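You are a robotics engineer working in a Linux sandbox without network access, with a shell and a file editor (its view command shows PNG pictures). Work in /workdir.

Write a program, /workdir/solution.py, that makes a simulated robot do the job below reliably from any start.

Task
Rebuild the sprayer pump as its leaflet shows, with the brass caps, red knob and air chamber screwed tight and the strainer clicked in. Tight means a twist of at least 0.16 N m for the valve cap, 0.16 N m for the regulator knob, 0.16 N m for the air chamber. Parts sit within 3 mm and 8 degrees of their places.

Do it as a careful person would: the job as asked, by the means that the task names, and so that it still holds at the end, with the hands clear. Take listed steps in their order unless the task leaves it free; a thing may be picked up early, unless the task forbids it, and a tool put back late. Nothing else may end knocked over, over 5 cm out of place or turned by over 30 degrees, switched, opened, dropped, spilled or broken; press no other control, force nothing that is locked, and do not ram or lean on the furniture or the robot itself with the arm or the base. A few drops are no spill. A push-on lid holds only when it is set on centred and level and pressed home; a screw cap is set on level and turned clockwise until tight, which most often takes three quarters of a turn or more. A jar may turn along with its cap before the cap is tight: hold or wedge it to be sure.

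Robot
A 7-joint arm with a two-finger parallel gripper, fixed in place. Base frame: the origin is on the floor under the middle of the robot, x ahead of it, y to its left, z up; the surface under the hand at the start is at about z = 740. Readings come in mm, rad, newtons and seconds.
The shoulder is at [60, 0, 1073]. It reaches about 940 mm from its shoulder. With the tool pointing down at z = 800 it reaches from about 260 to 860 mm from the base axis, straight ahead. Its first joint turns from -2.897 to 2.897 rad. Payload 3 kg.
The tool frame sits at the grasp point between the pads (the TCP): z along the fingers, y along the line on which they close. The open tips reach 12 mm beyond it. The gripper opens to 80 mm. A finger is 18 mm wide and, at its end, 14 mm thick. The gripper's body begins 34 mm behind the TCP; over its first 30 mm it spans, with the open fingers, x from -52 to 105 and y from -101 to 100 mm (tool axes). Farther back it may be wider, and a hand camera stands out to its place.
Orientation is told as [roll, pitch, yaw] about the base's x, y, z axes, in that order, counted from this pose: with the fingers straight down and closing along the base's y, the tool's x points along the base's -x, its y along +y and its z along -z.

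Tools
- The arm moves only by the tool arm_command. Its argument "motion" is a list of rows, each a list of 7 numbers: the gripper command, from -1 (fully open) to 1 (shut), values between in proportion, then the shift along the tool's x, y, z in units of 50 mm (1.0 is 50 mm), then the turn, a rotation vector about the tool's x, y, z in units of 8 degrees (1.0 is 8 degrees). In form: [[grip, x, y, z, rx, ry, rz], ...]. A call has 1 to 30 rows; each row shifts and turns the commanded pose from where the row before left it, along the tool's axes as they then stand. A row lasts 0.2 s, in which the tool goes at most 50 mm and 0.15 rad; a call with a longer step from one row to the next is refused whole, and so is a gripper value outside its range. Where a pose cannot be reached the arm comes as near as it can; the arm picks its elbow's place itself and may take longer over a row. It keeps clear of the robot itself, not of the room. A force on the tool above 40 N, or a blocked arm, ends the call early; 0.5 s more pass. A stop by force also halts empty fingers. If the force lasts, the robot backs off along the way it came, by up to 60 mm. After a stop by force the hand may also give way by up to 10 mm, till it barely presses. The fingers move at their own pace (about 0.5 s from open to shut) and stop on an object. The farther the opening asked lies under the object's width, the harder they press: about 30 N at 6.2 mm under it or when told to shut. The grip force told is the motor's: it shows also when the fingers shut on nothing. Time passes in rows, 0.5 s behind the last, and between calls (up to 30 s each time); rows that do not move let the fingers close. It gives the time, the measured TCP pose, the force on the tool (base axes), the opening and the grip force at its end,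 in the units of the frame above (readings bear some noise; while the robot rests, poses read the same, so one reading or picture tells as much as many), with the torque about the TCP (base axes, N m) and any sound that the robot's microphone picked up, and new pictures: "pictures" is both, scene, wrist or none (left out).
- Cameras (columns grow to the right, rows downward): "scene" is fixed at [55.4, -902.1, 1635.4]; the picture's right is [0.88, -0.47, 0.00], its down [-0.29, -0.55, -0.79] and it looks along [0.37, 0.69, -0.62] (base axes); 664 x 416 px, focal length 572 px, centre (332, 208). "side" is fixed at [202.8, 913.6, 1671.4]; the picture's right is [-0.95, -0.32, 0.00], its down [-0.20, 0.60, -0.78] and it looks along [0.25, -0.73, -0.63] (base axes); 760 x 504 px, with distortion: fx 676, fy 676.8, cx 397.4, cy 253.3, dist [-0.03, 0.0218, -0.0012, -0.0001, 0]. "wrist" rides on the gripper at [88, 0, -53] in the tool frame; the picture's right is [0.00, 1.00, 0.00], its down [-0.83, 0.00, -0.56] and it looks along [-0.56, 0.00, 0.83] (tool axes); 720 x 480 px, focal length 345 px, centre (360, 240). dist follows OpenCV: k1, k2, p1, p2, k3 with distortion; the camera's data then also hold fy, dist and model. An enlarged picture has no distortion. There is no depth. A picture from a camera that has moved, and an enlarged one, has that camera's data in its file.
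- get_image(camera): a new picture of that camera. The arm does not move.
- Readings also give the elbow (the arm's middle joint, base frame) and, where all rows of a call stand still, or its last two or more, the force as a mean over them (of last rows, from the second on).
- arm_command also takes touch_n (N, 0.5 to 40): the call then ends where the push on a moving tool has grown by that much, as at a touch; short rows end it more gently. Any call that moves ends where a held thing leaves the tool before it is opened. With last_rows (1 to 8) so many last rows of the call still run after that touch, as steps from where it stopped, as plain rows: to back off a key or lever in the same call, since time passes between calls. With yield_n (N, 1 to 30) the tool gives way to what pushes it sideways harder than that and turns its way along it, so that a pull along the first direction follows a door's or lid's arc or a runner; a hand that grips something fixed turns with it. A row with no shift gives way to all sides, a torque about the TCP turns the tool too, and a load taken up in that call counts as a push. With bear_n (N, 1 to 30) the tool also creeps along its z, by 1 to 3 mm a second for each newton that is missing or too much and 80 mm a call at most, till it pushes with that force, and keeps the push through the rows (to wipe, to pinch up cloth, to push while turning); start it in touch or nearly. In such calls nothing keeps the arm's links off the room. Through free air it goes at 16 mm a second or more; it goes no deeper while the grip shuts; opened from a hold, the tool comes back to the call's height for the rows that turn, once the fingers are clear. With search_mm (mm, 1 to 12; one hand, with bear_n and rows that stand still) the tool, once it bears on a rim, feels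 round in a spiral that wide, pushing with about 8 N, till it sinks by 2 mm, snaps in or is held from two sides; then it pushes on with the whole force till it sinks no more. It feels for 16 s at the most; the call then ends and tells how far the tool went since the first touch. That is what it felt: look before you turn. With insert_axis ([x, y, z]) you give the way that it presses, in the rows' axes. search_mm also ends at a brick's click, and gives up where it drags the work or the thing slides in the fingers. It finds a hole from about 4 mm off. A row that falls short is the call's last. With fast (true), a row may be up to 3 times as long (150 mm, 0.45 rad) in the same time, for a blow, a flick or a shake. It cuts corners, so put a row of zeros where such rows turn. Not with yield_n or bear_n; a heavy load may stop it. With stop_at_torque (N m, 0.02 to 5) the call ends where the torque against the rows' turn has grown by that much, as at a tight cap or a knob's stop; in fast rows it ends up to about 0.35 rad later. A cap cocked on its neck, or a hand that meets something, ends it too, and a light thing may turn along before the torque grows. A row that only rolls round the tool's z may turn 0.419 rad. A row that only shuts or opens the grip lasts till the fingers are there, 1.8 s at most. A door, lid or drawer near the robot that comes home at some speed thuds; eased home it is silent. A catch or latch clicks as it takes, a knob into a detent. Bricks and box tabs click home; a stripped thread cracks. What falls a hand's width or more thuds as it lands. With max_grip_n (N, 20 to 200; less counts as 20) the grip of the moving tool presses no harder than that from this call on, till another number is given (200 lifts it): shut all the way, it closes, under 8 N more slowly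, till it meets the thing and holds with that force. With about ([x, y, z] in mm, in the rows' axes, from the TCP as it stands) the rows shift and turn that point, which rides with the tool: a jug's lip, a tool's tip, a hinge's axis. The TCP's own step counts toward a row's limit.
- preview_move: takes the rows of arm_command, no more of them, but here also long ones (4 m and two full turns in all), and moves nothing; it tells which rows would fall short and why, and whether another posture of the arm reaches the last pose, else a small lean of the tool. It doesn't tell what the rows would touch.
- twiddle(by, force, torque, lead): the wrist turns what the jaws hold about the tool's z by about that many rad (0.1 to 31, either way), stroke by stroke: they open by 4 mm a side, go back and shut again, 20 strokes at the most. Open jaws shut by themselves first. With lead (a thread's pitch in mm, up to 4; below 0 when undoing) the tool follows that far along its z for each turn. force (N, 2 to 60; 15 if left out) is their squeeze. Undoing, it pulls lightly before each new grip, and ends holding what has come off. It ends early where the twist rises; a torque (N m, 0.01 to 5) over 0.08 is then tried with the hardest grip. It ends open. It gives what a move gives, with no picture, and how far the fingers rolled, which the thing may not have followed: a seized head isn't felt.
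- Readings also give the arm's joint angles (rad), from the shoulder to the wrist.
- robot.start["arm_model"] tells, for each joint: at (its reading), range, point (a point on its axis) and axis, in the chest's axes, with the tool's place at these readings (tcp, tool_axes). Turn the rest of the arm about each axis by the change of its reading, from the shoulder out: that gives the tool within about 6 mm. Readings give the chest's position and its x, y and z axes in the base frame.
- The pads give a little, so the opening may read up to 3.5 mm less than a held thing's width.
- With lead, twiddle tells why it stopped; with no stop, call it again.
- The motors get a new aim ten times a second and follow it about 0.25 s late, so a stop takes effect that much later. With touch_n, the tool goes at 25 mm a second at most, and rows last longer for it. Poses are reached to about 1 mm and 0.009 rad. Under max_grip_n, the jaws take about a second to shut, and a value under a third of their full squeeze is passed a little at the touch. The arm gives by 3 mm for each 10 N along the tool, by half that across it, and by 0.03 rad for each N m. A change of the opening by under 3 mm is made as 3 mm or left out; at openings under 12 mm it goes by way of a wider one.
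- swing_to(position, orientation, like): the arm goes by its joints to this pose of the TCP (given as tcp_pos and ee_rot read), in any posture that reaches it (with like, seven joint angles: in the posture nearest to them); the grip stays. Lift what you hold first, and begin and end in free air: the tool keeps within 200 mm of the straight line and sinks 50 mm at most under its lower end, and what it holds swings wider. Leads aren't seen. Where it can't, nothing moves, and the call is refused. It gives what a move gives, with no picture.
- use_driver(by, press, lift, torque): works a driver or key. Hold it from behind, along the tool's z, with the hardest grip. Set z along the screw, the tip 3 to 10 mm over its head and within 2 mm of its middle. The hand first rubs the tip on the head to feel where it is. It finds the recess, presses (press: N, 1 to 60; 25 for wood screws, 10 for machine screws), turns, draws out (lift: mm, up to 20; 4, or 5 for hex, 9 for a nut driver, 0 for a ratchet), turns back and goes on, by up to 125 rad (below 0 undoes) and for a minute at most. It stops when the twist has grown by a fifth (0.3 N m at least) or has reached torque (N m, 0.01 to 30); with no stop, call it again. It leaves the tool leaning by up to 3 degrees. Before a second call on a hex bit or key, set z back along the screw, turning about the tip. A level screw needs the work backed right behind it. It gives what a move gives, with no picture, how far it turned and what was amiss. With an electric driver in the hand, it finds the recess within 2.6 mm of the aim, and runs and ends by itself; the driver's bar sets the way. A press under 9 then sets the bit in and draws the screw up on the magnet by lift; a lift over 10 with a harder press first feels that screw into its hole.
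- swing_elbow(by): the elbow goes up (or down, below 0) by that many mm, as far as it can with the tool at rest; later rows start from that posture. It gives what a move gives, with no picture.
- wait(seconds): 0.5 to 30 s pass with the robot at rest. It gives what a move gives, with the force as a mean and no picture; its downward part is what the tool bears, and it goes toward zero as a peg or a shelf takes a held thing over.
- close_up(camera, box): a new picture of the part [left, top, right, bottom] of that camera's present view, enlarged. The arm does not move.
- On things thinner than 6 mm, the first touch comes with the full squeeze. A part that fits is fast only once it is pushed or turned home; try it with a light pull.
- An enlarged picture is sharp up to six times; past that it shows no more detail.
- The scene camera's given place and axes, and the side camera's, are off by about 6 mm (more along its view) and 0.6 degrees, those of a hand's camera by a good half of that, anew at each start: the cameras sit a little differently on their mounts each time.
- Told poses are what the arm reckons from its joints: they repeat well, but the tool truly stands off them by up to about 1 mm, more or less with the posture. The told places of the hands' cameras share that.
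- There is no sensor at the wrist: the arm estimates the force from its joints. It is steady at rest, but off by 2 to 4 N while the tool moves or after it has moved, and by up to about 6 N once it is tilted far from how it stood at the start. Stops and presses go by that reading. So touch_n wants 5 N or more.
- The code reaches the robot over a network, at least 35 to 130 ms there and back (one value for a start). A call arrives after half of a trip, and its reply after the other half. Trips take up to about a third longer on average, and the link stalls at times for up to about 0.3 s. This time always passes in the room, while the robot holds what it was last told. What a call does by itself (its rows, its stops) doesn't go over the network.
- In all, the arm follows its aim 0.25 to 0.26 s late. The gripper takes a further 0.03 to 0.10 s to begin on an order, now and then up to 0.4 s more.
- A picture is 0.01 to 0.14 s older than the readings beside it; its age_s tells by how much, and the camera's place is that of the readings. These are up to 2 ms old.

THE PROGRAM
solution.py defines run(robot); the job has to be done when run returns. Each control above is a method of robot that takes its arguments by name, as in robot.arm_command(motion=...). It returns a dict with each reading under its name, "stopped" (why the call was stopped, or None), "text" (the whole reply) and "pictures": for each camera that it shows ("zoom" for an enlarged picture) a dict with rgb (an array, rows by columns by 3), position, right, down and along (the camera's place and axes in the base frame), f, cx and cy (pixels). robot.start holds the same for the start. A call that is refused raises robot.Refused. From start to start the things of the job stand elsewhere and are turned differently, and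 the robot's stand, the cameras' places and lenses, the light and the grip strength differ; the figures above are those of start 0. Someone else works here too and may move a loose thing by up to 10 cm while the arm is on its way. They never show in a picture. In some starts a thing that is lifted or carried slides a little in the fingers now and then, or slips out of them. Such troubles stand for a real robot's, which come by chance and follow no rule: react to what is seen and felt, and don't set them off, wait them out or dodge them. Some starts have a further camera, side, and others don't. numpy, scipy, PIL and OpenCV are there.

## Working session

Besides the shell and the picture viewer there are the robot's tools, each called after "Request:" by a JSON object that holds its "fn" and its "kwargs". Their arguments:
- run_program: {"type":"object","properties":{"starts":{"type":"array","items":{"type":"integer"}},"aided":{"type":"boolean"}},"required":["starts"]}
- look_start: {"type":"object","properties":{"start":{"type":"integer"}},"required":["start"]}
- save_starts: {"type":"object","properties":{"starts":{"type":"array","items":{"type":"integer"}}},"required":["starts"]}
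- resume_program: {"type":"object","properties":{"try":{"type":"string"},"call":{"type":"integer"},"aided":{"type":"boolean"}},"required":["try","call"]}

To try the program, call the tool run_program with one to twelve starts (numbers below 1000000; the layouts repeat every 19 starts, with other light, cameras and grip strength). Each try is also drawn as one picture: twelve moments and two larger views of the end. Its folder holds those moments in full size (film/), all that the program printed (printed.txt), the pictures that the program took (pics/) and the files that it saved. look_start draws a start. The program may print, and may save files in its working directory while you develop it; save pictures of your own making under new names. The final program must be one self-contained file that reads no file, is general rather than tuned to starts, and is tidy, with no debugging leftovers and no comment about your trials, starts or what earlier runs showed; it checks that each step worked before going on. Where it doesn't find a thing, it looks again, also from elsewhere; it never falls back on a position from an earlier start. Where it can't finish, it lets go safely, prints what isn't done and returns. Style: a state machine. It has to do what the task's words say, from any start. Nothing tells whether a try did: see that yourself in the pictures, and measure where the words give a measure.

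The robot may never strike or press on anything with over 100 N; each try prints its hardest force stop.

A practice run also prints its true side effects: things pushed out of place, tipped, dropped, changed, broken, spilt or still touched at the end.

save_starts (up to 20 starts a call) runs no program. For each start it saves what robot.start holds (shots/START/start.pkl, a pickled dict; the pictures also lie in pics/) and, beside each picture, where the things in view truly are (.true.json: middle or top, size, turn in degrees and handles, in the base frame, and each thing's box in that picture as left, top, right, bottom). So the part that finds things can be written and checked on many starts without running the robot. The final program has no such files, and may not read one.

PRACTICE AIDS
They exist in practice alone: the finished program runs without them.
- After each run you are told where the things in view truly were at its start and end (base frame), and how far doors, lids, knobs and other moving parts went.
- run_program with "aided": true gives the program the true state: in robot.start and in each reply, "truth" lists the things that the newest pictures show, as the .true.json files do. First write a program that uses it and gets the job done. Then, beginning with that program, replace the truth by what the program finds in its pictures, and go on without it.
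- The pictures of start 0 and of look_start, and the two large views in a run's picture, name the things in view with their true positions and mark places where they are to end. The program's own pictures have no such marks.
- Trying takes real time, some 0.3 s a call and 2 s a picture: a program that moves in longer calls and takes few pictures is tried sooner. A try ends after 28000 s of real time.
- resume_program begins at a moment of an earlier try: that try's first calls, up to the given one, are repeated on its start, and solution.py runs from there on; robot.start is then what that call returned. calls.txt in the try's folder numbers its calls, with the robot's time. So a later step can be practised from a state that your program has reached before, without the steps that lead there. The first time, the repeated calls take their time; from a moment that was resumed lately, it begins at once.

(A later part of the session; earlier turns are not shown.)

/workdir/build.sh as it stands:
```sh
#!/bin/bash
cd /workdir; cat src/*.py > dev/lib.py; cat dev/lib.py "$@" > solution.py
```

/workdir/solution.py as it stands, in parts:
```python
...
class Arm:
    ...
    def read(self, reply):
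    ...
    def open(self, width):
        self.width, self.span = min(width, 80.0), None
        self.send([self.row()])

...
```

```bash
cd /workdir && cat src/45_station.py src/50_bench.py
```

```text
# --------------------------------------------------------------------------------- the station

@dataclass
class Block:
    """An upright prism with rounded corners that stands on the table; in the pump's frame."""
    middle: tuple
    half: tuple             # half length and width, without the rounding
    rounding: float
    top: float
    colours: tuple = ()     # the colours of parts that cannot be told from it
    turn: float = 0.0

    def points(self, margin=0.0):
        ring = circle(24) @ turn_z(np.pi / 24)
        ring = np.sign(ring) * (*self.half, 0.0) + ring * (self.rounding + margin)
        ring = ring @ turn_z(self.turn).T + (*self.middle, 0.0)
        return np.vstack([ring, ring + UP * self.top])

    def holds(self, spot, margin=0.0):
        return np.all(abs((spot[:2] - self.middle) @ turn_z(self.turn)[:2, :2]) < np.add(self.half, margin))


GREYS = ("steel", "white", "dark", "black", "mesh", "gleam", "hollow")
METALS = GREYS + ("brass", "yellow")
COLOURS = METALS + ("blue", "green", "red")
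RED_PLATE = Block((0.0, 0.0), PLATE[:2], 0.0, PLATE[2], ("red",))
RING_BAR = Block((16.0, -175.0), (22.0, 8.5), 0.0, 15.0)
RACK = Block((-15.0, 237.0), (13.0, 88.0), 0.0, 12.0)
FIXTURES = [RED_PLATE, RING_BAR, RACK,
            Block((16.0, -175.0), (22.0, 22.0), 0.0, 4.0),              # the foot of the ring's stand
            Block((0.0, 0.0), (45.0, 85.0), 4.0, 28.0, METALS),         # the pump's body
            Block((-34.0, -103.0), (1.0, 15.0), 8.0, 26.0, METALS)]     # its outlet
FIXTURES += [Block((x, y), (0.0, 0.0), 6.0, 10.0, GREYS) for x in (-52.0, 52.0) for y in (-101.0, 101.0)]
FIXTURES += [Block((x, y), (0.0, 0.0), radius, top, METALS) for x, y, rim in PORTS.values()
             for radius, top in ((20.0, 36.0), (NECK_RADIUS + 0.5, rim))]
TABLE_AREA = ((-385.0, -560.0), (370.0, 438.0))
OTHER_JOBS = [Block((10.0, -660.0), (105.0, 205.0), 0.0, 35.0, COLOURS), Block((270.0, -700.0), (120.0, 215.0), 0.0, 270.0, COLOURS),
              Block((0.0, 700.0), (400.0, 220.0), 0.0, 50.0), Block((0.0, 850.0), (400.0, 220.0), 0.0, 150.0),
              Block((270.0, 780.0), (120.0, 215.0), 0.0, 270.0), Block((875.0, 0.0), (500.0, 2000.0), 0.0, 2000.0)]


@dataclass
class Leaflet:
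    """The leaning leaflet and its prop; in the pump's frame."""
    foot: tuple = (162.0, 0.0, 0.0)     # the middle of its lower edge
    turn: float = 0.0
    SLOPE, LENGTH, HALF_WIDTH, DEPTH = 1.035, 305.0, 215.0, 200.0
    RISE = np.array([np.cos(SLOPE), 0.0, np.sin(SLOPE)])

    def place(self, points):
        return np.asarray(points) @ turn_z(self.turn).T + self.foot

    def points(self):
        return self.place([corner + (0.0, side * self.HALF_WIDTH, 0.0) for side in (1, -1)
                           for corner in (np.zeros(3), self.RISE * self.LENGTH, level(0.0) * self.DEPTH)])

    def blocks(self):
        steps = np.arange(2.0, self.DEPTH, 4.0)
        tops = np.minimum((steps + 2.0) * np.tan(self.SLOPE), self.LENGTH * self.RISE[2])
        return [Block(self.place((x, 0.0, 0.0))[:2], (2.0, self.HALF_WIDTH), 0.0, top, turn=self.turn)
                for x, top in zip(steps, tops)]

    @classmethod
    def find(cls, sights, pump):
        """The place at which its edges best part paper from wood."""
        edge = [((0.0, y, 0.0), cls.RISE, -level(0.0)) for y in np.arange(-190.0, 191.0, 20.0)]
        edge += [(cls.RISE * up + (0.0, side * cls.HALF_WIDTH, 0.0), (0.0, -side, 0.0), (0.0, side, 0.0))
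                 for up in np.arange(10.0, 150.0, 12.0) for side in (1.0, -1.0)]
        points, inward, outside = np.moveaxis(np.array(edge), 1, 0)
        papers = [cv2.GaussianBlur(sight.like["steel"], (0, 0), 2.0) for sight in sights]

        def contrast(leaflet):
            total = 0.0
            for sight, paper in zip(sights, papers):
                on, off = (sight.view.project(pump.place(leaflet.place(points + 4.0 * way))) for way in (inward, outside))
                total += np.sum((sample(paper, on) - sample(paper, off))[sight.decides(on, "steel")])
            return total

        best = cls()
        for step, counts in ((6.0, (4, 8, 3)), (2.0, (2, 2, 2))):
            steps = np.stack(np.meshgrid(*(np.arange(-n, n + 1) * step for n in counts)), axis=-1).reshape(-1, 3)
            best = max((cls(np.add(best.foot, (x, y, 0.0)), best.turn + turn / 250.0) for x, y, turn in steps), key=contrast)
        return best


def finger_shells(opening):
    """The corners of the fingers' convex pieces, in the tool's frame."""
    pad = corners((-9.0, 0.0, -6.0), (9.0, 14.0, TIP))
    link = np.vstack([corners((-9.0, 1.0, -5.0), (9.0, 15.0, -6.0)), corners((-11.0, 0.0, -24.0), (11.0, 28.0, -42.0))])
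    return [(shell + (0.0, opening / 2, 0.0)) * (1.0, side, 1.0) for shell in (pad, link) for side in (1.0, -1.0)]


# ------------------------------------------------------------------------------- finding parts

def ramp(values, low, high):
    return np.clip(2.0 * (values - low) / (high - low) - 1.0, -1.0, 1.0)


def local_mean(image, weights, size):
    """The weighted mean of an image over about size pixels round each pixel."""
    shape = image.shape[::-1]
    small = [cv2.resize(layer.astype(np.float32), (shape[0] // 8, shape[1] // 8), interpolation=cv2.INTER_AREA)
             for layer in (image * weights, weights)]
    total, share = (cv2.GaussianBlur(layer, (0, 0), size / 8.0) + 0.01 * layer.mean() for layer in small)
    return cv2.resize(total / share, shape)


def likeness(view):
    """For each colour how much each pixel looks like it, from -1 to 1, judged against the wood near it."""
    red, blue, light = view.tints()
    warmth, yellowness = red - blue, -blue - 1.15 * red
    size = 25.0 * view.scale(view.on_plane(np.array([view.width, view.height]) / 2, TABLE_Z))
    wood = (abs(yellowness) < 0.08) & (abs(warmth - 0.47) < 0.13)
    if wood.mean() > 0.03:
        wood_warmth, light = local_mean(warmth, wood, size), light - local_mean(light, wood, size)
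    else:
        wood_warmth, light = 0.5, light - np.median(light)
    every = np.minimum.reduce
    like = {"steel": every([ramp(warmth, wood_warmth - 0.02, wood_warmth - 0.17), ramp(warmth, -0.2, -0.05),
                            ramp(yellowness, 0.3, 0.15)]),
            "blue": every([ramp(blue, -0.1, 0.16), ramp(red, 0.3, 0.0)]),
            "green": every([ramp(red, -0.02, -0.35), ramp(blue, 0.05, -0.15)]),
            "red": every([ramp(red, 0.36, 0.7), ramp(blue, -0.9, -0.5)]),
            "brass": every([ramp(yellowness, 0.12, 0.36), ramp(yellowness, 1.3, 1.0), ramp(red, -0.2, -0.08)]),
            "yellow": every([ramp(yellowness, 0.4, 0.9), ramp(red, -0.2, -0.08)])}
    like["white"] = every([like["steel"], ramp(light, 0.1, 0.5)])
    like["dark"] = every([like["steel"], ramp(light, 0.5, 0.1)])
    like["black"] = every([like["steel"], ramp(light, 0.0, -0.3)])
    like["hollow"] = np.minimum(ramp(light, 0.8, 0.4), 0.8)
    like["mesh"] = np.maximum(like["steel"], like["green"])
    like["gleam"] = np.maximum(like["brass"], np.minimum(ramp(light, 0.4, 0.7), ramp(red, 0.3, 0.15)))
    return like


class Sight:
    """A view, what its pixels look like, and where other things leave that undecided (likeness 0)."""

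    def __init__(self, view, opening):
        self.view, self.like = view, likeness(view)
        self.hidden = np.zeros((view.height, view.width), bool)
        self.vague = {colour: self.hidden.copy() for colour in COLOURS}
        axes = view.told @ CAMERA_AXES.T
        tcp = view.picture["position"] - axes @ CAMERA_AT
        for shell in finger_shells(opening):
            self.hidden |= self.covered(tcp + shell @ axes.T, 0.7 if shell[:, 2].max() > 0 else 3.0)

    def covered(self, points, margin=0.0):
        """The pixels that a convex thing covers, with a margin in mm."""
        depths = (points - self.view.eye) @ self.view.axes[:, 2] - 5.0
        front, back = points[depths > 0], points[depths <= 0]
        if not len(front):
            return np.zeros_like(self.hidden)
        shares = depths[depths > 0][:, None] / (depths[depths > 0][:, None] - depths[depths <= 0])
        cuts = front[:, None] + shares[..., None] * (back - front[:, None])
        mask = paint(np.zeros(self.hidden.shape, np.uint8), self.view.project(np.vstack([front, *cuts])))
        size = 2 * int(round(min(margin * self.view.scale(points.mean(axis=0)), 20.0))) + 1
        return cv2.dilate(mask, np.ones((size, size), np.uint8)) > 0

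    def ignore(self, points, colours=COLOURS, margin=1.5):
        mask = self.covered(points, margin)
        for colour in colours:
            self.vague[colour] |= mask

    def evidence(self, colour):
        return np.where(self.hidden | (self.vague[colour] & (self.like[colour] > -0.5)), 0.0, self.like[colour])

    def decides(self, pixels, colour):
        columns, rows = np.round(np.clip(pixels, 0, (self.view.width - 1, self.view.height - 1))).astype(int).T
        return self.view.shows(pixels) & ~self.hidden[rows, columns] & ~self.vague[colour][rows, columns]

    def face_of(self, part):
        """Pixels spread over a part's picture, for each of its pieces with its colour."""
        return [(colour, self.view.project(part.rings([(h, r * share) for h, r in profile[1:-1] for share in (0.75, 0.9)], 12)))
                for colour, profile in part.kind.pieces]

    def shown_share(self, part):
        return float(np.mean(np.concatenate([self.decides(pixels, colour) for colour, pixels in self.face_of(part)])))

    def colour_share(self, part):
        """The share of a part's picture that has the part's colour."""
        return float(np.mean(np.concatenate([sample(self.like["gleam" if colour == "brass" else colour], pixels) > -0.3
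                                             for colour, pixels in self.face_of(part)])))


def resting_axes(kind):
    """The ways in which a kind can come to rest, each with a weight for how likely that is."""
    if kind in (BALL, RING):
        return [(UP, 1.0)]
    turns = 12 if kind in (SEAT, SPRING, CAGE, CAP, KNOB) else 24
    weight = 1.0 if kind in (STRAINER, CHAMBER) else 0.7
    lying = [(level(turn * np.pi / 12) * np.cos(kind.lean) + UP * np.sin(kind.lean), weight) for turn in range(turns)]
    return [(UP, 1.0)] + lying


def explain_blob(sight, evidence, box, floor_at):
    """The parts that best account for the colours in a box of a view, best first."""
    view, (left, top, width, height) = sight.view, box
    middle = np.array([left + width / 2, top + height / 2])
    shrink = min(1.0, 1.2 / view.scale(view.on_plane(middle, TABLE_Z)))
    density = (shrink * view.scale(view.on_plane(middle, TABLE_Z))) ** 2
    size = (np.array([width, height]) * shrink + 70 * np.sqrt(density)).astype(int)
    offset = size / 2 - middle * shrink
    warp = np.column_stack([np.eye(2) * shrink, offset])
    inside = np.zeros(size[::-1], bool)
    low, high = (np.array([left, top]) * shrink + offset).astype(int), (size / 2 + np.array([width, height]) * shrink / 2).astype(int)
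    inside[low[1] - 2:high[1] + 3, low[0] - 2:high[0] + 3] = True
    maps = {colour: cv2.warpAffine(image, warp, tuple(map(int, size))) for colour, image in evidence.items()}
    maps = {colour: np.where(inside, image, np.minimum(image, 0.0)) for colour, image in maps.items()}

    guesses = []
    for kind in KINDS:
        main = max(kind.pieces, key=lambda piece: max(r for _, r in piece[1]))[0]
        shown = maps[main] if main != "brass" else maps["gleam"]
        if np.sum(shown > 0) / density < 0.5 * kind.radius ** 2:
            continue
        for axis, weight in resting_axes(kind):
            part = Part.resting(kind, view.on_plane(middle, TABLE_Z + kind.radius), axis, TABLE_Z)
            layers = [(colour, view.project(points) * shrink) for colour, points in part.layers(view.eye)]
            every = np.vstack([pixels for _, pixels in layers])
            corner = every.min(axis=0)
            labels = np.zeros((every.max(axis=0) - corner + 2).astype(int)[::-1], np.uint8)
            if np.any(np.array(labels.shape[::-1]) >= size):
                continue
            for colour, pixels in layers:
                paint(labels, pixels - corner, 99 if colour == "any" else COLOURS.index(colour) + 1)
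            masks = {COLOURS[label - 1]: (labels == label).astype(np.float32) for label in np.unique(labels) if 0 < label < 99}
            weight *= 1.2 if "dark" in masks else 1.0
            guesses.append((part, weight, masks, labels > 0, view.project(part.centre) * shrink - corner))

    found = []
    while guesses and len(found) < 6:
        leaders, alive = {}, []
        for guess in guesses:
            part, weight, masks, cover, anchor = guess
            scores = sum(cv2.matchTemplate(maps[colour], mask, cv2.TM_CCORR) for colour, mask in masks.items())
            _, score, _, place = cv2.minMaxLoc(scores)
            match = score / sum(mask.sum() for mask in masks.values())
            if match > 0.3:
                alive.append(guess)
                entry = (weight * match ** 1.5 * cover.sum(), match, place, guess)
                leaders[part.kind, part.upright] = max(leaders.get((part.kind, part.upright), entry), entry, key=lambda e: e[0])
        guesses, finalists = alive, []
        for score, match, place, (part, _, _, cover, anchor) in sorted(leaders.values(), key=lambda e: -e[0])[:3]:
            pixel, rise = (place + anchor - offset) / shrink, part.centre[2] - TABLE_Z
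            part = replace(part, centre=view.on_plane(pixel, floor_at(view, pixel, part.kind, rise) + rise))
            part, agree = fit_resting(part, [sight])
            finalists.append((score * (0.3 + agree), replace(part, match=float(np.sqrt(match * agree))), place, cover))
        if not finalists:
            break
        _, part, (x, y), cover = max(finalists, key=lambda entry: entry[0])
        found.append(part)
        taken = np.zeros(inside.shape, np.uint8)
        taken[y:y + cover.shape[0], x:x + cover.shape[1]] = cover
        rim = cv2.dilate(taken, np.ones((3, 3), np.uint8)) > 0
        maps = {colour: np.where(rim, np.where(taken, -0.4, 0.0), image).astype(np.float32) for colour, image in maps.items()}
    return found


def find_parts(sight, floor_at):
    """All parts that a sight shows."""
    evidence = {colour: sight.evidence(colour).astype(np.float32) for colour in COLOURS}
    coloured = (np.max([evidence[colour] for colour in COLOURS if colour != "hollow"], axis=0) > 0.2).astype(np.uint8)
    count, _, stats, middles = cv2.connectedComponentsWithStats(cv2.morphologyEx(coloured, cv2.MORPH_CLOSE, np.ones((3, 3))))
    found, view = [], sight.view
    for box, middle in zip(stats[1:count], middles[1:count]):
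        scale = view.scale(view.on_plane(middle, TABLE_Z))
        if scale > 0.5 and box[4] / scale ** 2 > 60.0 and max(box[2:4]) / scale < 250.0:
            found += explain_blob(sight, evidence, box[:4], floor_at)
    return found


def fit_outline(part, sights, shifts, turns=(), reaches=(3.0, 1.5, 1.0), spread=4.0):
    """Moves a part along shifts and about turns till its outline lies on the edges in the sights.

    Gives the moved part and the share of the outline to be seen that agrees with it.
    """
    total = np.zeros(len(shifts) + len(turns))
    agree = 0.0
    for reach in reaches:
        slopes, misses, looked = [], [], 0
        for sight in sights:
            view = sight.view
            scale = view.scale(part.centre)
            for points, normals, colour in part.outline(view):
                pixels = view.project(points)
                image = sight.like["gleam" if colour == "brass" else colour]
                seen, strength = probe(-image, pixels, normals, max(reach * scale, 1.5), max(0.25 * scale, 0.7))
                clear = sight.decides(pixels + normals * 0.5 * scale, colour)
                good = clear & (strength > 0.08)
                looked += clear.sum()
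                moves = [*shifts, *(np.cross(turn, points - part.centre) / 20.0 for turn in turns)]
                slopes.append(np.column_stack([np.sum((view.project(points + 0.1 * move) - pixels) * normals, axis=1)
                                               for move in moves])[good] / (0.1 * scale))
                misses.append(np.sum((seen - pixels) * normals, axis=1)[good] / scale)
        slopes, misses = np.vstack(slopes), np.concatenate(misses)
        slopes = np.column_stack([slopes, np.ones(len(slopes))])    # blur makes an outline swell or shrink
        prior = np.diag([1.0 / spread ** 2] * len(total) + [max(0.5, 0.5 * scale ** 2)])
        step = np.zeros(len(total) + 1)
        for _ in range(8):
            weights = 1.0 / (1.0 + ((misses - slopes @ step) / (0.3 * reach)) ** 2)
            step = np.linalg.solve((slopes.T * weights) @ slopes + prior,
                                   (slopes.T * weights) @ misses - prior @ np.r_[total, 0.0])
        total += step[:-1]
        agree = np.sum(abs(misses - slopes @ step) < max(0.5, 1.5 / scale)) / max(looked, 20)
        turn = Rotation.from_rotvec(step[len(shifts):-1] @ np.reshape(turns, (-1, 3)) / 20.0)
        part = replace(part, centre=part.centre + step[:len(shifts)] @ shifts, axis=turn.apply(part.axis))
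    return part, float(agree)


def fit_resting(part, sights):
    return fit_outline(part, sights, np.eye(3)[:2], [UP] if part.lying else [])

class Terrain:
    """The heights of all that stands on the table, widened by a margin."""
    CORNER, SIZE = np.array([-600.0, -800.0]), (1600, 1100)

    def __init__(self, pump, blocks, margin):
        self.pump = pump
        self.heights = np.full(self.SIZE, 1.2 if margin < 9.0 else margin, np.float32)
        for block in sorted(blocks, key=lambda b: b.top):
            paint(self.heights, block.points(margin)[:24, :2] - self.CORNER, float(block.top + margin))

    def shortfall(self, points):
        """By how much points must be raised to be clear; 0 or less if they are."""
        local = self.pump.local(points)
        columns, rows = np.round(np.clip(local[:, :2] - self.CORNER, 0, np.subtract(self.SIZE[::-1], 1))).astype(int).T
        return float(np.max(self.heights[rows, columns] - local[:, 2]))


class Bench:
    """What is known of the table: the pump, the parts fitted to it and the loose ones."""

    def __init__(self, pump):
        self.pump, self.leaflet, self.loose, self.fitted = pump, Leaflet(), [], []

    def blocks_of(self, part):
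        blocks, axis = [], part.axis @ turn_z(self.pump.heading)
        for _, profile in part.kind.pieces:
            low, high, radius = profile[0][0], profile[-1][0], max(r for _, r in profile)
            middle = self.pump.local(part.at((low + high) / 2))
            top = self.pump.local(part.rings(profile, 16))[:, 2].max()
            run = np.hypot(*axis[:2]) * (high - low) / 2
            rounding = radius * abs(axis[2])
            blocks.append(Block(middle[:2], (run, radius - rounding), rounding, top, turn=np.arctan2(axis[1], axis[0])))
        return blocks

    def blocks(self, without=()):
        parts = [block for part in self.loose + self.fitted if part not in without for block in self.blocks_of(part)]
        return FIXTURES + OTHER_JOBS + self.leaflet.blocks() + parts

    def terrain(self, margin, without=()):
        return Terrain(self.pump, self.blocks(without), margin)

    def sight(self, view, opening):
        """A view in which all but the loose parts is accounted for."""
        sight = Sight(view, opening)
        for block in FIXTURES:
            if block.colours:
                sight.ignore(self.pump.place(block.points()), block.colours)
        for part in self.fitted:
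            sight.ignore(part.points())
        for points in [self.leaflet.points()] + [block.points() for block in OTHER_JOBS[:2]]:
            sight.hidden |= sight.covered(self.pump.place(points), 3.0)
        grid = np.stack(np.meshgrid(np.arange(view.width), np.arange(view.height)), axis=-1)
        spots = self.pump.local(view.on_plane(grid, self.pump.origin[2]))[..., :2]
        sight.hidden |= np.any((spots < TABLE_AREA[0]) | (spots > TABLE_AREA[1]), axis=-1)
        return sight

    def floor_at(self, view, pixel, kind, rise):
        """The height of what a part rests on, if its middle is seen at a pixel and lies so far above that."""
        for block in (RING_BAR, RACK, RED_PLATE):
            floor = self.pump.origin[2] + block.top
            if block.holds(self.pump.local(view.on_plane(pixel, floor + rise)), 3.0 if kind is RING else 0.0):
                return floor
        return self.pump.origin[2]

    def update(self, sight):
        """Takes in what a sight shows of the loose parts: they may be new, moved or gone."""
        self.loose = [part for part in self.loose if sight.shown_share(part) < 0.9 or sight.colour_share(part) > 0.25]
        for part in self.loose:
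            if sight.shown_share(part) < 0.7:
                sight.ignore(part.points())
        for part in find_parts(sight, self.floor_at):
            if part.match < 0.48 or sight.shown_share(part) < 0.7:
                continue
            part.trust = part.match * sight.shown_share(part) ** 2 * sight.view.scale(part.centre) ** 0.3
            rivals = [other for other in self.loose if overlap(part, other)]
            if all(part.trust > other.trust or sight.colour_share(other) < 0.5 < sight.shown_share(other) for other in rivals):
                self.swap(rivals, [part])

    def swap(self, old, new=()):
        self.loose = [part for part in self.loose if part not in old] + list(new)

    def stock(self, kind):
        """The loose parts of a kind, as many as there should be, the surest first."""
        wanted = kind.count - sum(part.kind is kind for part in self.fitted)
        return sorted((part for part in self.loose if part.kind is kind), key=lambda part: -part.trust)[:wanted]

    def missing(self):
        return [kind for kind in KINDS
                if len(self.stock(kind)) + sum(part.kind is kind for part in self.fitted) < kind.count]


def overlap(a, b):
    """Whether two parts would stand in each other, so that they must be one thing."""
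    spines = [np.array([part.at(height) for height in np.linspace(0.25, 0.75, 4) * part.kind.height])[:, :2] for part in (a, b)]
    gap = np.linalg.norm(spines[0][:, None] - spines[1], axis=-1).min()
    return gap < 0.6 * sum(min(max(r for _, r in profile) for _, profile in part.kind.pieces) for part in (a, b))
```

```bash
cd /workdir && cat src/60_plan.py
```

```text
# ------------------------------------------------------------------------------------ planning

# How each kind is held to be fitted: the height of the fingertips over its foot, and its width there.
FIT_HOLD = {SEAT: (4.5, 22.0), BALL: (4.0, 16.0), CAGE: (15.5, 22.0), CAP: (6.0, 36.8), PLUNGER: (14.0, 11.8),
            SPRING: (8.0, 20.6), KNOB: (16.0, 37.0), STRAINER: (31.0, 13.0), RING: (-0.5, 39.8), CHAMBER: (38.0, 43.8)}
# The stretch of each kind, along its axis, by which it is moved about the table.
WAIST = {SEAT: (0.5, 8.5), BALL: (5.5, 10.5), CAGE: (1.0, 21.0), CAP: (1.0, 21.0), PLUNGER: (0.5, 10.0),
         SPRING: (1.0, 21.0), KNOB: (2.0, 38.0), STRAINER: (20.0, 29.0), RING: (0.0, 4.0), CHAMBER: (2.0, 58.0)}
# How far each kind may lean when it is let go and still come to stand.
RIGHTS_ITSELF = {SEAT: 0.8, CAGE: 0.45, CAP: 0.6, PLUNGER: 0.4, SPRING: 0.45, KNOB: 0.35, STRAINER: 0.08, CHAMBER: 0.08}
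MARGINS = (7.0, 4.5, 2.5, 1.0)
TRAVEL_MARGIN = 12.0
HAND_BODY = np.vstack([lattice((-32.0, -102.0, -100.0), (32.0, 102.0, -34.0), 13.0),
                       lattice((-25.0, -32.0, -40.0), (25.0, 25.0, 4.0), 12.0) @ CAMERA_AXES.T + CAMERA_AT,
                       lattice((32.0, -15.0, -110.0), (80.0, 15.0, -68.0), 15.0),
                       lattice((-52.0, -40.0, -110.0), (-32.0, 40.0, -44.0), 13.0)])


@lru_cache(maxsize=64)
def hand_points(opening):
    """Points all over the hand, in the tool's frame."""
    finger = np.vstack([lattice((-9.0, 0.0, -5.0), (9.0, 14.0, TIP), 4.7)] + [
        lattice((-10.0, 0.0, z), (10.0, 14.0 + (-5.0 - z) * 0.68, z), 6.0) for z in (-11.0, -18.0, -26.0)])
    finger = finger + (0.0, opening / 2, 0.0)
    return np.vstack([finger, finger * (1.0, -1.0, 1.0), HAND_BODY])


def placed(points, pose):
    return pose[:3] + points @ tool_axes(*pose[3:]).T


def in_hand(part, pos, axes):
    """A part's place in the tool's frame."""
    return replace(part, centre=(part.centre - pos) @ axes, axis=part.axis @ axes)


def in_room(held, pos, axes):
    return replace(held, centre=pos + axes @ held.centre, axis=axes @ held.axis)


def yaws_round(point, step=np.radians(10.0)):
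    """All yaws, the most comfortable at a point first."""
    turns = np.arange(-np.pi, np.pi, step) + YAW_MIDDLE
    return bearing(point) + turns[np.argsort(abs(turns))]


class Purpose(Enum):
    FIT = auto()        # the part goes straight to the pump
    STAND = auto()      # it is stood up on the table
    SHIFT = auto()      # it is put where it is easier to get at


@dataclass
class Grasp:
    purpose: Purpose
    pose: np.ndarray
    span: float         # the part's width between the pads
    merit: float
    opening: float      # between the fingers as they go down round the part


class Planner:
    """Finds grasps, places and ways on which the arm touches nothing."""

    def __init__(self, kinematics, bench):
        self.kinematics, self.bench = kinematics, bench

    def reaches(self, pose, terrain):
        """The joint angles for a pose, if there are any that keep the wrist and forearm clear."""
        joints = self.kinematics.solve(pose)
        return joints if joints is not None and terrain.shortfall(self.kinematics.links(joints)) <= 0 else None

    def best(self, grasps, terrains, accept=lambda grasp: True):
        """The best of some grasps, by merit and by the room round the open fingers."""
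        rated = []
        for grasp in grasps:
            if self.kinematics.too_far(grasp.pose):
                continue
            for margin, terrain in zip(MARGINS, terrains):
                opening = min(round(grasp.opening + 2.0 * np.clip(margin + 1.0, 2.5, 6.0)), 80)
                if terrain.shortfall(placed(hand_points(opening), grasp.pose)) <= 0:
                    rated.append(replace(grasp, merit=grasp.merit + 3.0 * np.log(margin), opening=opening))
                    break
        for grasp in sorted(rated, key=lambda g: -g.merit)[:250]:
            if self.reaches(grasp.pose, terrains[1]) is not None and accept(grasp):
                return grasp
        return None

    def grasp(self, part, near_yaw=None, shift_only=False, without=()):
        """The best way to pick a part up, or None."""
        terrains = [self.bench.terrain(margin, [part, *without]) for margin in MARGINS]

        def comfort(yaw):
            return -0.4 * abs(yaw - bearing(part.centre)) + (near_yaw is not None and abs(yaw - near_yaw) < 0.12)

        grasp = None
        if part.upright and not shift_only:
            tips, span = FIT_HOLD[part.kind]
            pos = part.at(tips + TIP)
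            if self.kinematics.solve(make_pose(pos + 10.0 * level(bearing(pos)), bearing(pos))) is not None:
                grasp = self.best([Grasp(Purpose.FIT, make_pose(pos, yaw), span, comfort(yaw), span) for yaw in yaws_round(pos)], terrains)
        elif not shift_only:
            grasp = self.best(self.slanted(part, Purpose.STAND, comfort), terrains, lambda g: self.can_stand(part, g))
        return grasp or self.best(self.slanted(part, Purpose.SHIFT, comfort), terrains)

    def blockers(self, part):
        """The loose parts that must go before a part can be picked up, the nearest first."""
        others = sorted((other for other in self.bench.loose if other is not part), key=lambda o: apart(o.centre, part.centre))
        for other in others[:5]:
            if self.grasp(part, without=[other]) is not None:
                return [other]
        grasp = self.grasp(part, without=others)
        if grasp is None:
            return []
        points = np.vstack([placed(hand_points(grasp.opening), grasp.pose), self.kinematics.links(self.kinematics.solve(grasp.pose))])
        return [other for other in others if Terrain(self.bench.pump, self.bench.blocks_of(other), MARGINS[1]).shortfall(points) > 0]

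    def slanted(self, part, purpose, comfort):
        """Grasps at any slant that take a part by its waist or, to shift a lying one, by its ends."""
        kind, (low, high) = part.kind, WAIST[part.kind]
        waist = np.array([part.at(height) for height in np.linspace(low, high, 29)])
        spots = [part.at(low + share * (high - low)) for share in ((0.5, 0.8) if high - low < 30.0 else (0.1, 0.4, 0.6, 0.8, 0.95))]
        along = np.arctan2(part.axis[1], part.axis[0])
        if part.upright:
            holds = [(yaw, waist, spots, 2.0 * kind.radius, 0.0, 0.0) for yaw in yaws_round(part.centre, np.radians(10.0))]
        else:
            skews = (0.0,) if purpose is Purpose.STAND else (0.0, -0.2, 0.2, -0.4, 0.4)
            holds = [(along + turn + skew, waist, spots, 2.0 * kind.radius,
                      2.0 * kind.radius * (1.0 / np.cos(skew) - 1.0) + 18.0 * np.tan(abs(skew)), 5.0 * abs(skew))
                     for turn in (0.0, np.pi) for skew in skews]
            if purpose is Purpose.SHIFT:
                core = part.centre + np.outer(np.linspace(-4.0, 4.0, 9), UP)
                holds += [(along + turn, core, [part.centre, part.centre + 3.0 * UP], kind.height, 0.0, 3.0) for turn in (-np.pi / 2, np.pi / 2)]
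        floor, points, grasps = part.bottom, part.points(), []
        middle = bearing(part.centre) + YAW_MIDDLE
        for yaw, line, spots, span, slack, cost in holds:
            yaw, length = middle + wrap(yaw - middle), np.linalg.norm(line[-1] - line[0])
            for pitch in np.arange(-5, 12) * 0.1:
                axes = tool_axes(yaw, pitch)
                for spot, (across, depth) in product(spots, ((0.0, 1.0), (0.0, 7.0), (-5.0 * np.sign(pitch), 8.5), (3.0 * np.sign(pitch), 9.5))):
                    pos = spot - axes @ (across, 0.0, depth)
                    pos[2] = max(pos[2], floor + 2.0 + TIP * np.cos(pitch) + 9.0 * abs(np.sin(pitch)))
                    x, _, z = ((line - pos) @ axes).T
                    covered = np.mean((abs(x) < 8.5) & (z > -5.0) & (z < TIP - 1.0)) * length
                    if covered >= 3.5 and np.min((points - pos) @ axes[:, 2]) > -30.0:
                        merit = comfort(yaw) - cost + 0.3 * min(covered, 12.0) - 0.06 * depth - 0.05 * apart(spot, part.centre)
                        merit -= max(2.0 * pitch, -6.0 * pitch) * (purpose is Purpose.SHIFT)
                        grasps.append(Grasp(purpose, make_pose(pos, yaw, pitch), span, merit, span + slack))
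        return grasps

    def standing_pitches(self, held):
        """The pitches at which a held part would come to stand, the surest first."""
        exact = np.arctan2(held.axis[0], -held.axis[2])
        return [exact - np.sign(exact) * lean for lean in np.arange(0.0, RIGHTS_ITSELF[held.kind] + 0.01, 0.08)]

    def can_stand(self, part, grasp):
        held = in_hand(part, grasp.pose[:3], tool_axes(*grasp.pose[3:]))
        for pitch in self.standing_pitches(held):
            pose = self.resting_pose(held, np.zeros(3), 0.0, pitch)
            if -0.7 < pitch < 1.25 and placed(hand_points(80), pose)[:, 2].min() > self.bench.pump.origin[2] + 3.0:
                return True
        return False

    def resting_pose(self, held, spot, yaw, pitch):
        """The pose in which a held part rests on the table at a spot."""
        part = in_room(held, np.zeros(3), tool_axes(yaw, pitch))
        return make_pose(at_height(spot - part.centre, self.bench.pump.origin[2] - part.bottom + 0.3), yaw, pitch)

    def put_down(self, held, purpose, now):
        """The pose in which to let a held part go, at a clear spot within easy reach."""
        pump = self.bench.pump
        room, clear = self.bench.terrain(32.0), self.bench.terrain(5.0)
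        spots = [pump.place((x, y, 0.0)) for x in np.arange(-310.0, 0.0, 25.0) for y in np.arange(-380.0, 381.0, 25.0)]
        spots = [spot for spot in spots if 430.0 < np.hypot(*spot[:2]) < 690.0
                 and room.shortfall(spot + UP * 33.0 + np.vstack([circle(12) * held.kind.radius, np.zeros(3)])) <= 0]
        spots.sort(key=lambda spot: apart(spot, now) + 0.7 * apart(spot, pump.origin))
        pitches = self.standing_pitches(held) if purpose is Purpose.STAND else [now[4]]
        points = np.vstack([hand_points(round(2.0 * held.kind.radius + 14.0))])
        for pitch in pitches:
            for spot in spots[:60]:
                for yaw in sorted(yaws_round(spot, np.radians(20.0)), key=lambda y: abs(y - bearing(spot) - now[3] + bearing(now))):
                    pose = self.resting_pose(held, spot, yaw, pitch)
                    part = in_room(held, pose[:3], tool_axes(yaw, pitch))
                    if (clear.shortfall(placed(points, pose)) <= 0 and self.reaches(pose, clear) is not None
                            and self.leads_on(part, purpose) and self.route(now, pose, 2.0 * held.kind.radius, held)):
                        return pose
        raise Trouble("there is no room to put the part down")

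    def leads_on(self, part, purpose):
        if purpose is Purpose.STAND or part.upright:
            return True
        grasp = self.grasp(part)
        return grasp is not None and grasp.purpose is Purpose.STAND

    def look_pose(self, spot, yaw, opening, height=180.0, slant=0.0):
        """A pose from which the hand camera looks down on a spot, as nearly from above as it can."""
        terrain = self.bench.terrain(TRAVEL_MARGIN)
        back = -level(bearing(spot))
        stances = [(yaw, 0.3), (yaw, 0.6), (bearing(spot), 0.3), (bearing(spot) + np.pi, 0.6), (bearing(spot), 0.0)]
        for aside, rise, (yaw, pitch) in product((0.0, 45.0, 90.0, 140.0), (0.0, 50.0, 100.0), stances):
            eye = spot + back * aside - level(yaw) * slant + UP * (height + rise)
            pose = camera_pose(eye, yaw, pitch)
            x, y, z = (spot - eye) @ tool_axes(yaw, pitch) @ CAMERA_AXES
            if (abs(x) < 0.6 * z and -0.42 * z < y < 0.05 * z and not self.kinematics.too_far(pose - (*back * 12.0, 0, 0))
                    and terrain.shortfall(placed(hand_points(round(opening)), pose)) <= 0 and self.reaches(pose, terrain) is not None):
                return pose
        raise Trouble("there is no place to look from")

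    def route(self, start, goal, opening, held=None):
        """Poses that lead from start up, across and down to goal, as low as is safe; or None."""
        terrain = self.bench.terrain(TRAVEL_MARGIN)
        points = hand_points(round(opening))
        points = points if held is None else np.vstack([points, held.points()])

        def drawn_in(pose):
            return pose - (*level(bearing(pose)) * max(np.hypot(*pose[:2]) - 600.0, 0.0), 0.0, 0.0)

        def upright(pose):
            return make_pose(drawn_in(pose)[:3], pose[3])

        best = None
        for via in ([], [drawn_in(start)], [drawn_in(goal)], [drawn_in(start), drawn_in(goal)],
                    [drawn_in(start), upright(start), upright(goal), drawn_in(goal)]):
            poses = self.skim([start, *via, goal], points, terrain)
            if poses is not None:
                rise = max(pose[2] for pose in poses) - max(start[2], goal[2], poses[0][2], poses[-1][2])
                if best is None or rise < best[0]:
                    best = (rise, poses)
                if rise < 70.0:
                    break
        return None if best is None else best[1]

    def skim(self, waypoints, points, terrain):
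        """Poses along waypoints, each raised till it clears the terrain; None if one is out of reach."""
        poses = [waypoints[0]]
        for a, b in zip(waypoints, waypoints[1:]):
            count = int(np.ceil(max(apart(a, b) / 14.0, np.hypot(*(b - a)[3:]) / 0.066, 1.0)))
            poses += [a + (b - a) * (i + 1) / count for i in range(count)]
        poses = np.array(poses)
        joints, needs = self.kinematics.solve(poses[0]), []
        for pose in poses:
            pose = raised(pose, max(terrain.shortfall(placed(points, pose)), 0.0))
            joints = self.kinematics.solve(pose, joints)
            if joints is None:
                return None
            needs.append(pose[2] + max(terrain.shortfall(self.kinematics.links(joints)), 0.0))
        steps = abs(np.subtract.outer(np.arange(len(poses)), np.arange(len(poses))))
        poses[:, 2] = np.max(np.array(needs) - 9.0 * np.maximum(steps - 2, 0), axis=1)
        return [*poses[:-1:2], poses[-1]]
```

```bash
cd /workdir && ./build.sh dev/log.py && python -c "import ast;ast.parse(open('solution.py').read())" && ls runs | tail -3
```

```text
009_start16
009_start17
009_start18
```

Request:
{"fn": "run_program", "kwargs": {"starts": [0,1], "aided": true}}

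```text
start 0: the program ran to its end; ended at 162 s after 112 calls; force stops 0; side effects: none; picture: runs/010_start0/film.png
truly, at the start (base frame, mm): valve seat middle [767.0, -125.0, 744.0], turned 46.0 degrees; valve ball middle [550.0, 207.0, 748.0], turned 165.0 degrees; valve seat middle [826.0, 132.0, 744.0], turned 154.0 degrees; valve ball middle [587.0, 209.0, 748.0], turned -107.0 degrees; valve seat middle [747.0, -66.0, 744.0], turned 153.0 degrees; valve ball middle [572.0, 274.0, 748.0], turned -109.0 degrees; valve seat middle [775.0, 20.0, 744.0], turned -170.0 degrees; valve ball middle [541.0, 237.0, 748.0], turned -92.0 degrees; valve cage middle [421.0, 131.0, 751.0], turned 94.0 degrees; valve cage middle [700.0, 39.0, 751.0], turned 45.0 degrees; valve cage middle [410.0, -8.0, 751.0], turned -4.0 degrees; regulator plunger middle [779.0, 258.0, 754.0], turned -142.0 degrees; regulator spring middle [777.0, 125.0, 751.0], turned 44.0 degrees; sealing ring middle [680.0, -285.0, 757.0], turned -90.0 degrees; valve cap middle [491.0, -37.0, 751.0], turned -106.0 degrees; valve cap middle [774.0, -218.0, 751.0], turned -17.0 degrees
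truly, at the end (base frame, mm): valve seat middle [630.0, -110.0, 766.0], turned 41.0 degrees; valve ball middle [550.0, 207.0, 748.0], turned 165.0 degrees; valve seat middle [826.0, 132.0, 744.0], turned 154.0 degrees; valve ball middle [587.0, 209.0, 748.0], turned -107.0 degrees; valve seat middle [765.0, -127.0, 744.0], turned 156.0 degrees; valve ball middle [572.0, 274.0, 748.0], turned -109.0 degrees; valve seat middle [630.0, -46.0, 766.0], turned -177.0 degrees; valve ball middle [541.0, 237.0, 748.0], turned -92.0 degrees; valve cage middle [421.0, 131.0, 751.0], turned 94.0 degrees; valve cage middle [700.0, 39.0, 751.0], turned 45.0 degrees; valve cage middle [410.0, -8.0, 751.0], turned -4.0 degrees; regulator plunger middle [779.0, 258.0, 754.0], turned -142.0 degrees; regulator spring middle [777.0, 125.0, 751.0], turned 44.0 degrees; sealing ring middle [680.0, -285.0, 757.0], turned -90.0 degrees; valve cap middle [491.0, -37.0, 751.0], turned -106.0 degrees; valve cap middle [774.0, -218.0, 751.0], turned -17.0 degrees
the valve seat has been moved
the valve seat is not where it was
pick: the arm fell short of its goal
recover: the arm fell short of its goal
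recover: the arm fell short of its goal
recover: the arm fell short of its goal
recover: the arm fell short of its goal
recover: the arm fell short of its goal
recover: the arm fell short of its goal
leave: the arm fell short of its goal
not done: valve seat at the valve 3 port
not done: valve seat at the regulator port
not done: valve ball at the valve 1 port
not done: valve ball at the valve 2 port
not done: valve ball at the valve 3 port
not done: valve ball at the regulator port
not done: valve cage at the valve 1 port
not done: valve cage at the valve 2 port
not done: valve cage at the valve 3 port
not done: valve cap at the valve 1 port
not done: valve cap at the valve 2 port
not done: valve cap at the valve 3 port
not done: regulator plunger at the regulator port
not done: regulator spring at the regulator port
not done: regulator knob at the regulator port
not done: strainer at the inlet port
not done: sealing ring at the chamber port
not done: air chamber at the chamber port

start 1: the program ran to its end; ended at 395 s after 282 calls; force stops 0; side effects: none; picture: runs/010_start1/film.png
truly, at the start (base frame, mm): valve seat middle [771.0, -71.0, 744.0], turned -114.0 degrees; valve ball middle [563.0, -47.0, 748.0], turned -172.0 degrees; valve seat middle [419.0, 44.0, 744.0], turned 174.0 degrees; valve ball middle [589.0, 7.0, 748.0], turned -68.0 degrees; valve seat middle [530.0, 81.0, 744.0], turned -44.0 degrees; valve ball middle [751.0, 95.0, 748.0], turned -59.0 degrees; valve seat middle [542.0, 6.0, 744.0], turned -37.0 degrees; valve ball middle [790.0, 38.0, 748.0], turned -165.0 degrees; valve cage middle [855.0, 155.0, 751.0], turned -94.0 degrees; valve cage middle [474.0, 114.0, 751.0], turned 44.0 degrees; valve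 cage middle [680.0, 287.0, 751.0], turned 35.0 degrees; regulator plunger middle [572.0, 182.0, 754.0], turned -167.0 degrees; regulator spring middle [505.0, 237.0, 751.0], turned 53.0 degrees; sealing ring middle [680.0, -285.0, 757.0], turned -90.0 degrees; valve cap middle [509.0, -466.0, 751.0], turned 65.0 degrees; valve cap middle [543.0, -124.0, 751.0], turned -45.0 degrees
truly, at the end (base frame, mm): valve seat middle [698.0, -38.0, 766.0], turned -122.0 degrees; valve ball middle [563.0, -47.0, 748.0], turned -172.0 degrees; valve seat middle [630.0, -46.0, 766.0], turned 176.0 degrees; valve ball middle [589.0, 7.0, 748.0], turned -68.0 degrees; valve seat middle [630.0, -110.0, 766.0], turned -52.0 degrees; valve ball middle [630.0, -110.0, 776.0], turned -68.0 degrees; valve seat middle [630.0, -174.0, 766.0], turned -46.0 degrees; valve ball middle [630.0, -46.0, 776.0], turned -174.0 degrees; valve cage middle [855.0, 155.0, 751.0], turned -94.0 degrees; valve cage middle [474.0, 114.0, 751.0], turned 44.0 degrees; valve cage middle [680.0, 287.0, 751.0], turned 35.0 degrees; regulator plunger middle [572.0, 182.0, 754.0], turned -167.0 degrees; regulator spring middle [505.0, 237.0, 751.0], turned 53.0 degrees; sealing ring middle [680.0, -285.0, 757.0], turned -90.0 degrees; valve cap middle [509.0, -466.0, 751.0], turned 65.0 degrees; valve cap middle [543.0, -124.0, 751.0], turned -45.0 degrees
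the valve ball is not where it was
the valve ball is not where it was
the valve ball is not where it was
no valve ball in sight
the valve ball is not where it was
the valve ball is not where it was
the valve ball is not where it was
no valve ball in sight
the valve ball is not where it was
the valve ball is not where it was
the valve ball is not where it was
no valve ball in sight
the valve ball is not where it was
the valve ball is not where it was
the valve ball is not where it was
no valve ball in sight
not done: valve ball at the valve 3 port
not done: valve ball at the regulator port
not done: valve cage at the valve 1 port
not done: valve cage at the valve 2 port
not done: valve cage at the valve 3 port
not done: valve cap at the valve 1 port
not done: valve cap at the valve 2 port
not done: valve cap at the valve 3 port
not done: regulator plunger at the regulator port
not done: regulator spring at the regulator port
not done: regulator knob at the regulator port
not done: strainer at the inlet port
not done: sealing ring at the chamber port
not done: air chamber at the chamber port
```

```bash
cd /workdir && cat runs/010_start0/log.txt | cut -c1-260 | head -40; echo; cat runs/010_start1/log.txt | cut -c1-260 | head -60; tail -25 runs/010_start0/calls.txt | cut -c1-200
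```

```text
63s seat #34 pre FIT at[775.6, 19.2, 744.7] m0.96 yaw0.1 p0.0 2view[0.0, -0.2, 0.1] 1.00 truth[-0.6, 0.8, -0.7]
72s seat #43 lifted pos[775.7, 18.7, 768.6] o20.7 F[-0.0, -0.0, 0.0] fit[0.2, 0.0, 0.1] 1.00 truth([-0.1, 1.2, -0.5], 0)
76s seat #46 over pos[629.3, -46.9, 815.7] o20.7 F[1.0, 1.0, 1.0] fit[0.0, -0.0, 0.1] 1.00 truth([0.6, 0.8, 0.6], 0)
79s seat #49 in False foot 43.7 pos[629.7, -47.2, 800.5] o20.7 F[1.0, 1.0, 3.0]
84s seat #54 check valve 1 truth([0.1, 0.8, -0.9], 0)
98s seat #60 pre FIT at[766.8, -125.3, 744.7] m0.94 yaw0.1 p0.0 2view[-0.0, -0.0, -0.3] 1.00 truth[0.2, 0.3, -0.7]
108s seat #70 lifted pos[766.6, -125.7, 768.3] o20.5 F[-1.0, -1.0, -1.0] fit[-0.1, 0.0, -0.1] 1.00 truth([-0.6, 0.7, 0.1], 0)
112s seat #73 over pos[630.9, -111.2, 815.5] o20.5 F[2.0, 1.0, 1.0] fit[0.0, 0.0, 0.1] 1.00 truth([-0.2, 1.2, -0.6], 0)
118s seat #80 in False foot 44.8 pos[630.5, -110.9, 801.6] o20.5 F[0.0, 0.0, 3.0]
123s seat #85 check valve 2 truth([0.2, 0.8, -0.9], 0)
!! the valve seat has been moved
!! the valve seat is not where it was
!! pick: the arm fell short of its goal
!! recover: the arm fell short of its goal
!! recover: the arm fell short of its goal
!! recover: the arm fell short of its goal
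!! recover: the arm fell short of its goal
!! recover: the arm fell short of its goal
!! recover: the arm fell short of its goal
!! leave: the arm fell short of its goal
!! not done: valve seat at the valve 3 port
!! not done: valve seat at the regulator port
!! not done: valve ball at the valve 1 port
!! not done: valve ball at the valve 2 port
!! not done: valve ball at the valve 3 port
!! not done: valve ball at the regulator port
!! not done: valve cage at the valve 1 port
!! not done: valve cage at the valve 2 port
!! not done: valve cage at the valve 3 port
!! not done: valve cap at the valve 1 port
!! not done: valve cap at the valve 2 port
!! not done: valve cap at the valve 3 port
!! not done: regulator plunger at the regulator port
!! not done: regulator spring at the regulator port
!! not done: regulator knob at the regulator port
!! not done: strainer at the inlet port
!! not done: sealing ring at the chamber port
!! not done: air chamber at the chamber port

58s seat #34 pre FIT at[418.7, 44.6, 744.6] m0.94 yaw0.1 p0.0 2view[-0.0, 0.1, -0.3] 1.00 truth[0.3, -0.6, -0.6]
66s seat #41 lifted pos[418.6, 44.7, 768.8] o20.5 F[-2.0, 1.0, -2.0] fit[0.2, -0.0, 0.2] 1.00 truth([-0.0, 0.2, 0.5], 0)
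70s seat #44 over pos[629.7, -46.0, 817.6] o20.5 F[-1.0, 0.0, -1.0] fit[0.2, 0.0, 0.3] 1.00 truth([0.2, -0.1, 0.3], 0)
78s seat #51 in False foot 44.7 pos[630.4, -45.4, 801.6] o20.5 F[-0.0, 1.0, 3.0]
83s seat #56 check valve 1 truth([-0.2, -0.5, -0.8], 0)
91s seat #63 pre FIT at[530.4, 81.9, 744.6] m0.95 yaw0.1 p0.0 2view[0.0, -0.1, -0.3] 1.00 truth[-0.4, -0.9, -0.6]
101s seat #72 lifted pos[530.3, 82.0, 769.1] o20.8 F[0.0, 0.0, -2.0] fit[0.2, 0.0, 0.3] 1.00 truth([0.3, 0.1, 0.1], 0)
105s seat #75 over pos[630.4, -110.2, 817.0] o20.8 F[1.0, 0.0, -0.0] fit[0.0, -0.0, 0.0] 0.98 truth([0.6, -0.7, 0.0], 0)
112s seat #82 in False foot 43.9 pos[630.1, -109.7, 800.5] o20.8 F[1.0, 1.0, 3.0]
118s seat #87 check valve 2 truth([-0.2, -0.5, -0.8], 0)
126s seat #94 pre FIT at[542.4, 6.8, 744.6] m0.95 yaw0.1 p0.0 2view[-0.0, 0.1, -0.1] 1.00 truth[-0.4, -0.8, -0.6]
137s seat #104 lifted pos[542.9, 6.7, 769.3] o20.5 F[0.0, -1.0, -1.0] fit[0.2, 0.0, 0.1] 0.87 truth([0.6, 0.4, -0.4], 0)
141s seat #107 over pos[630.6, -173.8, 817.4] o20.5 F[0.0, 1.0, 1.0] fit[0.3, 0.0, 0.4] 0.96 truth([0.3, -0.2, 0.7], 0)
144s seat #110 in False foot 44.3 pos[630.5, -173.7, 801.6] o20.5 F[-2.0, 0.0, 0.0]
149s seat #115 check valve 3 truth([-0.2, -0.5, -0.8], 0)
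164s seat #121 pre FIT at[771.3, -71.0, 744.6] m0.94 yaw0.3 p0.0 2view[-0.0, 0.1, -0.3] 1.00 truth[-0.3, -0.0, -0.6]
172s seat #128 lifted pos[771.1, -70.6, 768.6] o20.8 F[0.0, -0.0, -0.0] fit[0.4, -0.0, 0.4] 1.00 truth([0.4, -0.4, 0.7], 0)
175s seat #131 over pos[697.5, -37.9, 824.8] o20.8 F[1.0, 0.0, -1.0] fit[0.1, -0.0, -0.0] 1.00 truth([0.7, -0.1, -0.1], 0)
183s seat #138 in False foot 51.4 pos[697.8, -37.3, 807.9] o20.8 F[1.0, -1.0, 2.0]
188s seat #143 check regulator truth([-0.2, -0.5, -0.8], 0)
203s ball #149 pre FIT at[790.0, 38.4, 748.1] m0.64 yaw0.1 p0.0 2view[0.1, 0.1, 0.1] 0.67 truth[0.0, -0.4, -0.1]
213s ball #158 lifted pos[790.0, 38.0, 768.4] o14.6 F[0.0, -2.0, -1.0] fit[-0.2, -0.0, -0.2] 0.00 truth([0.7, -0.0, 0.1], 0)
217s ball #161 over pos[629.0, -46.6, 817.0] o14.6 F[1.0, 1.0, 0.0] fit[0.2, -0.0, 0.2] 0.62 truth([-0.3, -0.4, 0.7], 0)
222s ball #165 in False foot 44.4 pos[629.6, -45.4, 800.8] o14.6 F[0.0, 0.0, 2.0]
227s ball #170 check valve 1 truth([-0.2, -0.5, -0.4], 15)
242s ball #176 pre FIT at[750.8, 95.7, 748.1] m0.54 yaw0.1 p0.0 2view[0.2, 0.3, 0.0] 0.67 truth[0.2, -0.7, -0.1]
252s ball #185 lifted pos[750.9, 95.4, 767.6] o14.8 F[0.0, 2.0, -1.0] fit[0.0, 0.0, 0.1] 0.50 truth([-0.4, -0.4, -0.2], 0)
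256s ball #188 over pos[629.7, -110.8, 816.3] o14.8 F[0.0, 0.0, 1.0] fit[-0.1, 0.0, -0.2] 0.59 truth([0.3, -0.0, 0.5], 0)
262s ball #193 in False foot 44.3 pos[630.6, -109.5, 800.2] o14.8 F[-1.0, 2.0, 1.0]
267s ball #198 check valve 2 truth([-0.2, -0.5, -0.4], 24)
!! the valve ball is not where it was
!! the valve ball is not where it was
!! the valve ball is not where it was
!! no valve ball in sight
!! the valve ball is not where it was
!! the valve ball is not where it was
!! the valve ball is not where it was
!! no valve ball in sight
!! the valve ball is not where it was
!! the valve ball is not where it was
!! the valve ball is not where it was
!! no valve ball in sight
!! the valve ball is not where it was
!! the valve ball is not where it was
!! the valve ball is not where it was
!! no valve ball in sight
!! not done: valve ball at the valve 3 port
!! not done: valve ball at the regulator port
!! not done: valve cage at the valve 1 port
!! not done: valve cage at the valve 2 port
!! not done: valve cage at the valve 3 port
!! not done: valve cap at the valve 1 port
!! not done: valve cap at the valve 2 port
!! not done: valve cap at the valve 3 port
!! not done: regulator plunger at the regulator port
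!! not done: regulator spring at the regulator port
!! not done: regulator knob at the regulator port
!! not done: strainer at the inlet port
!! not done: sealing ring at the chamber port
!! not done: air chamber at the chamber port
88 130.2 s close_up
89 136.4 s arm_command
90 137.8 s arm_command
91 137.8 s close_up
92 139.2 s arm_command
93 145.4 s arm_command
94 145.5 s get_image
95 145.8 s close_up
96 147.9 s arm_command
97 148.0 s get_image
98 148.2 s close_up
99 150.8 s arm_command
100 151.8 s arm_command
101 152.6 s arm_command
102 153.5 s arm_command
103 154.3 s arm_command
104 155.2 s arm_command
105 156.0 s arm_command
106 156.9 s arm_command
107 157.7 s arm_command
108 158.7 s arm_command
109 159.6 s arm_command
110 160.5 s arm_command
111 161.3 s arm_command
112 162.1 s arm_command
```

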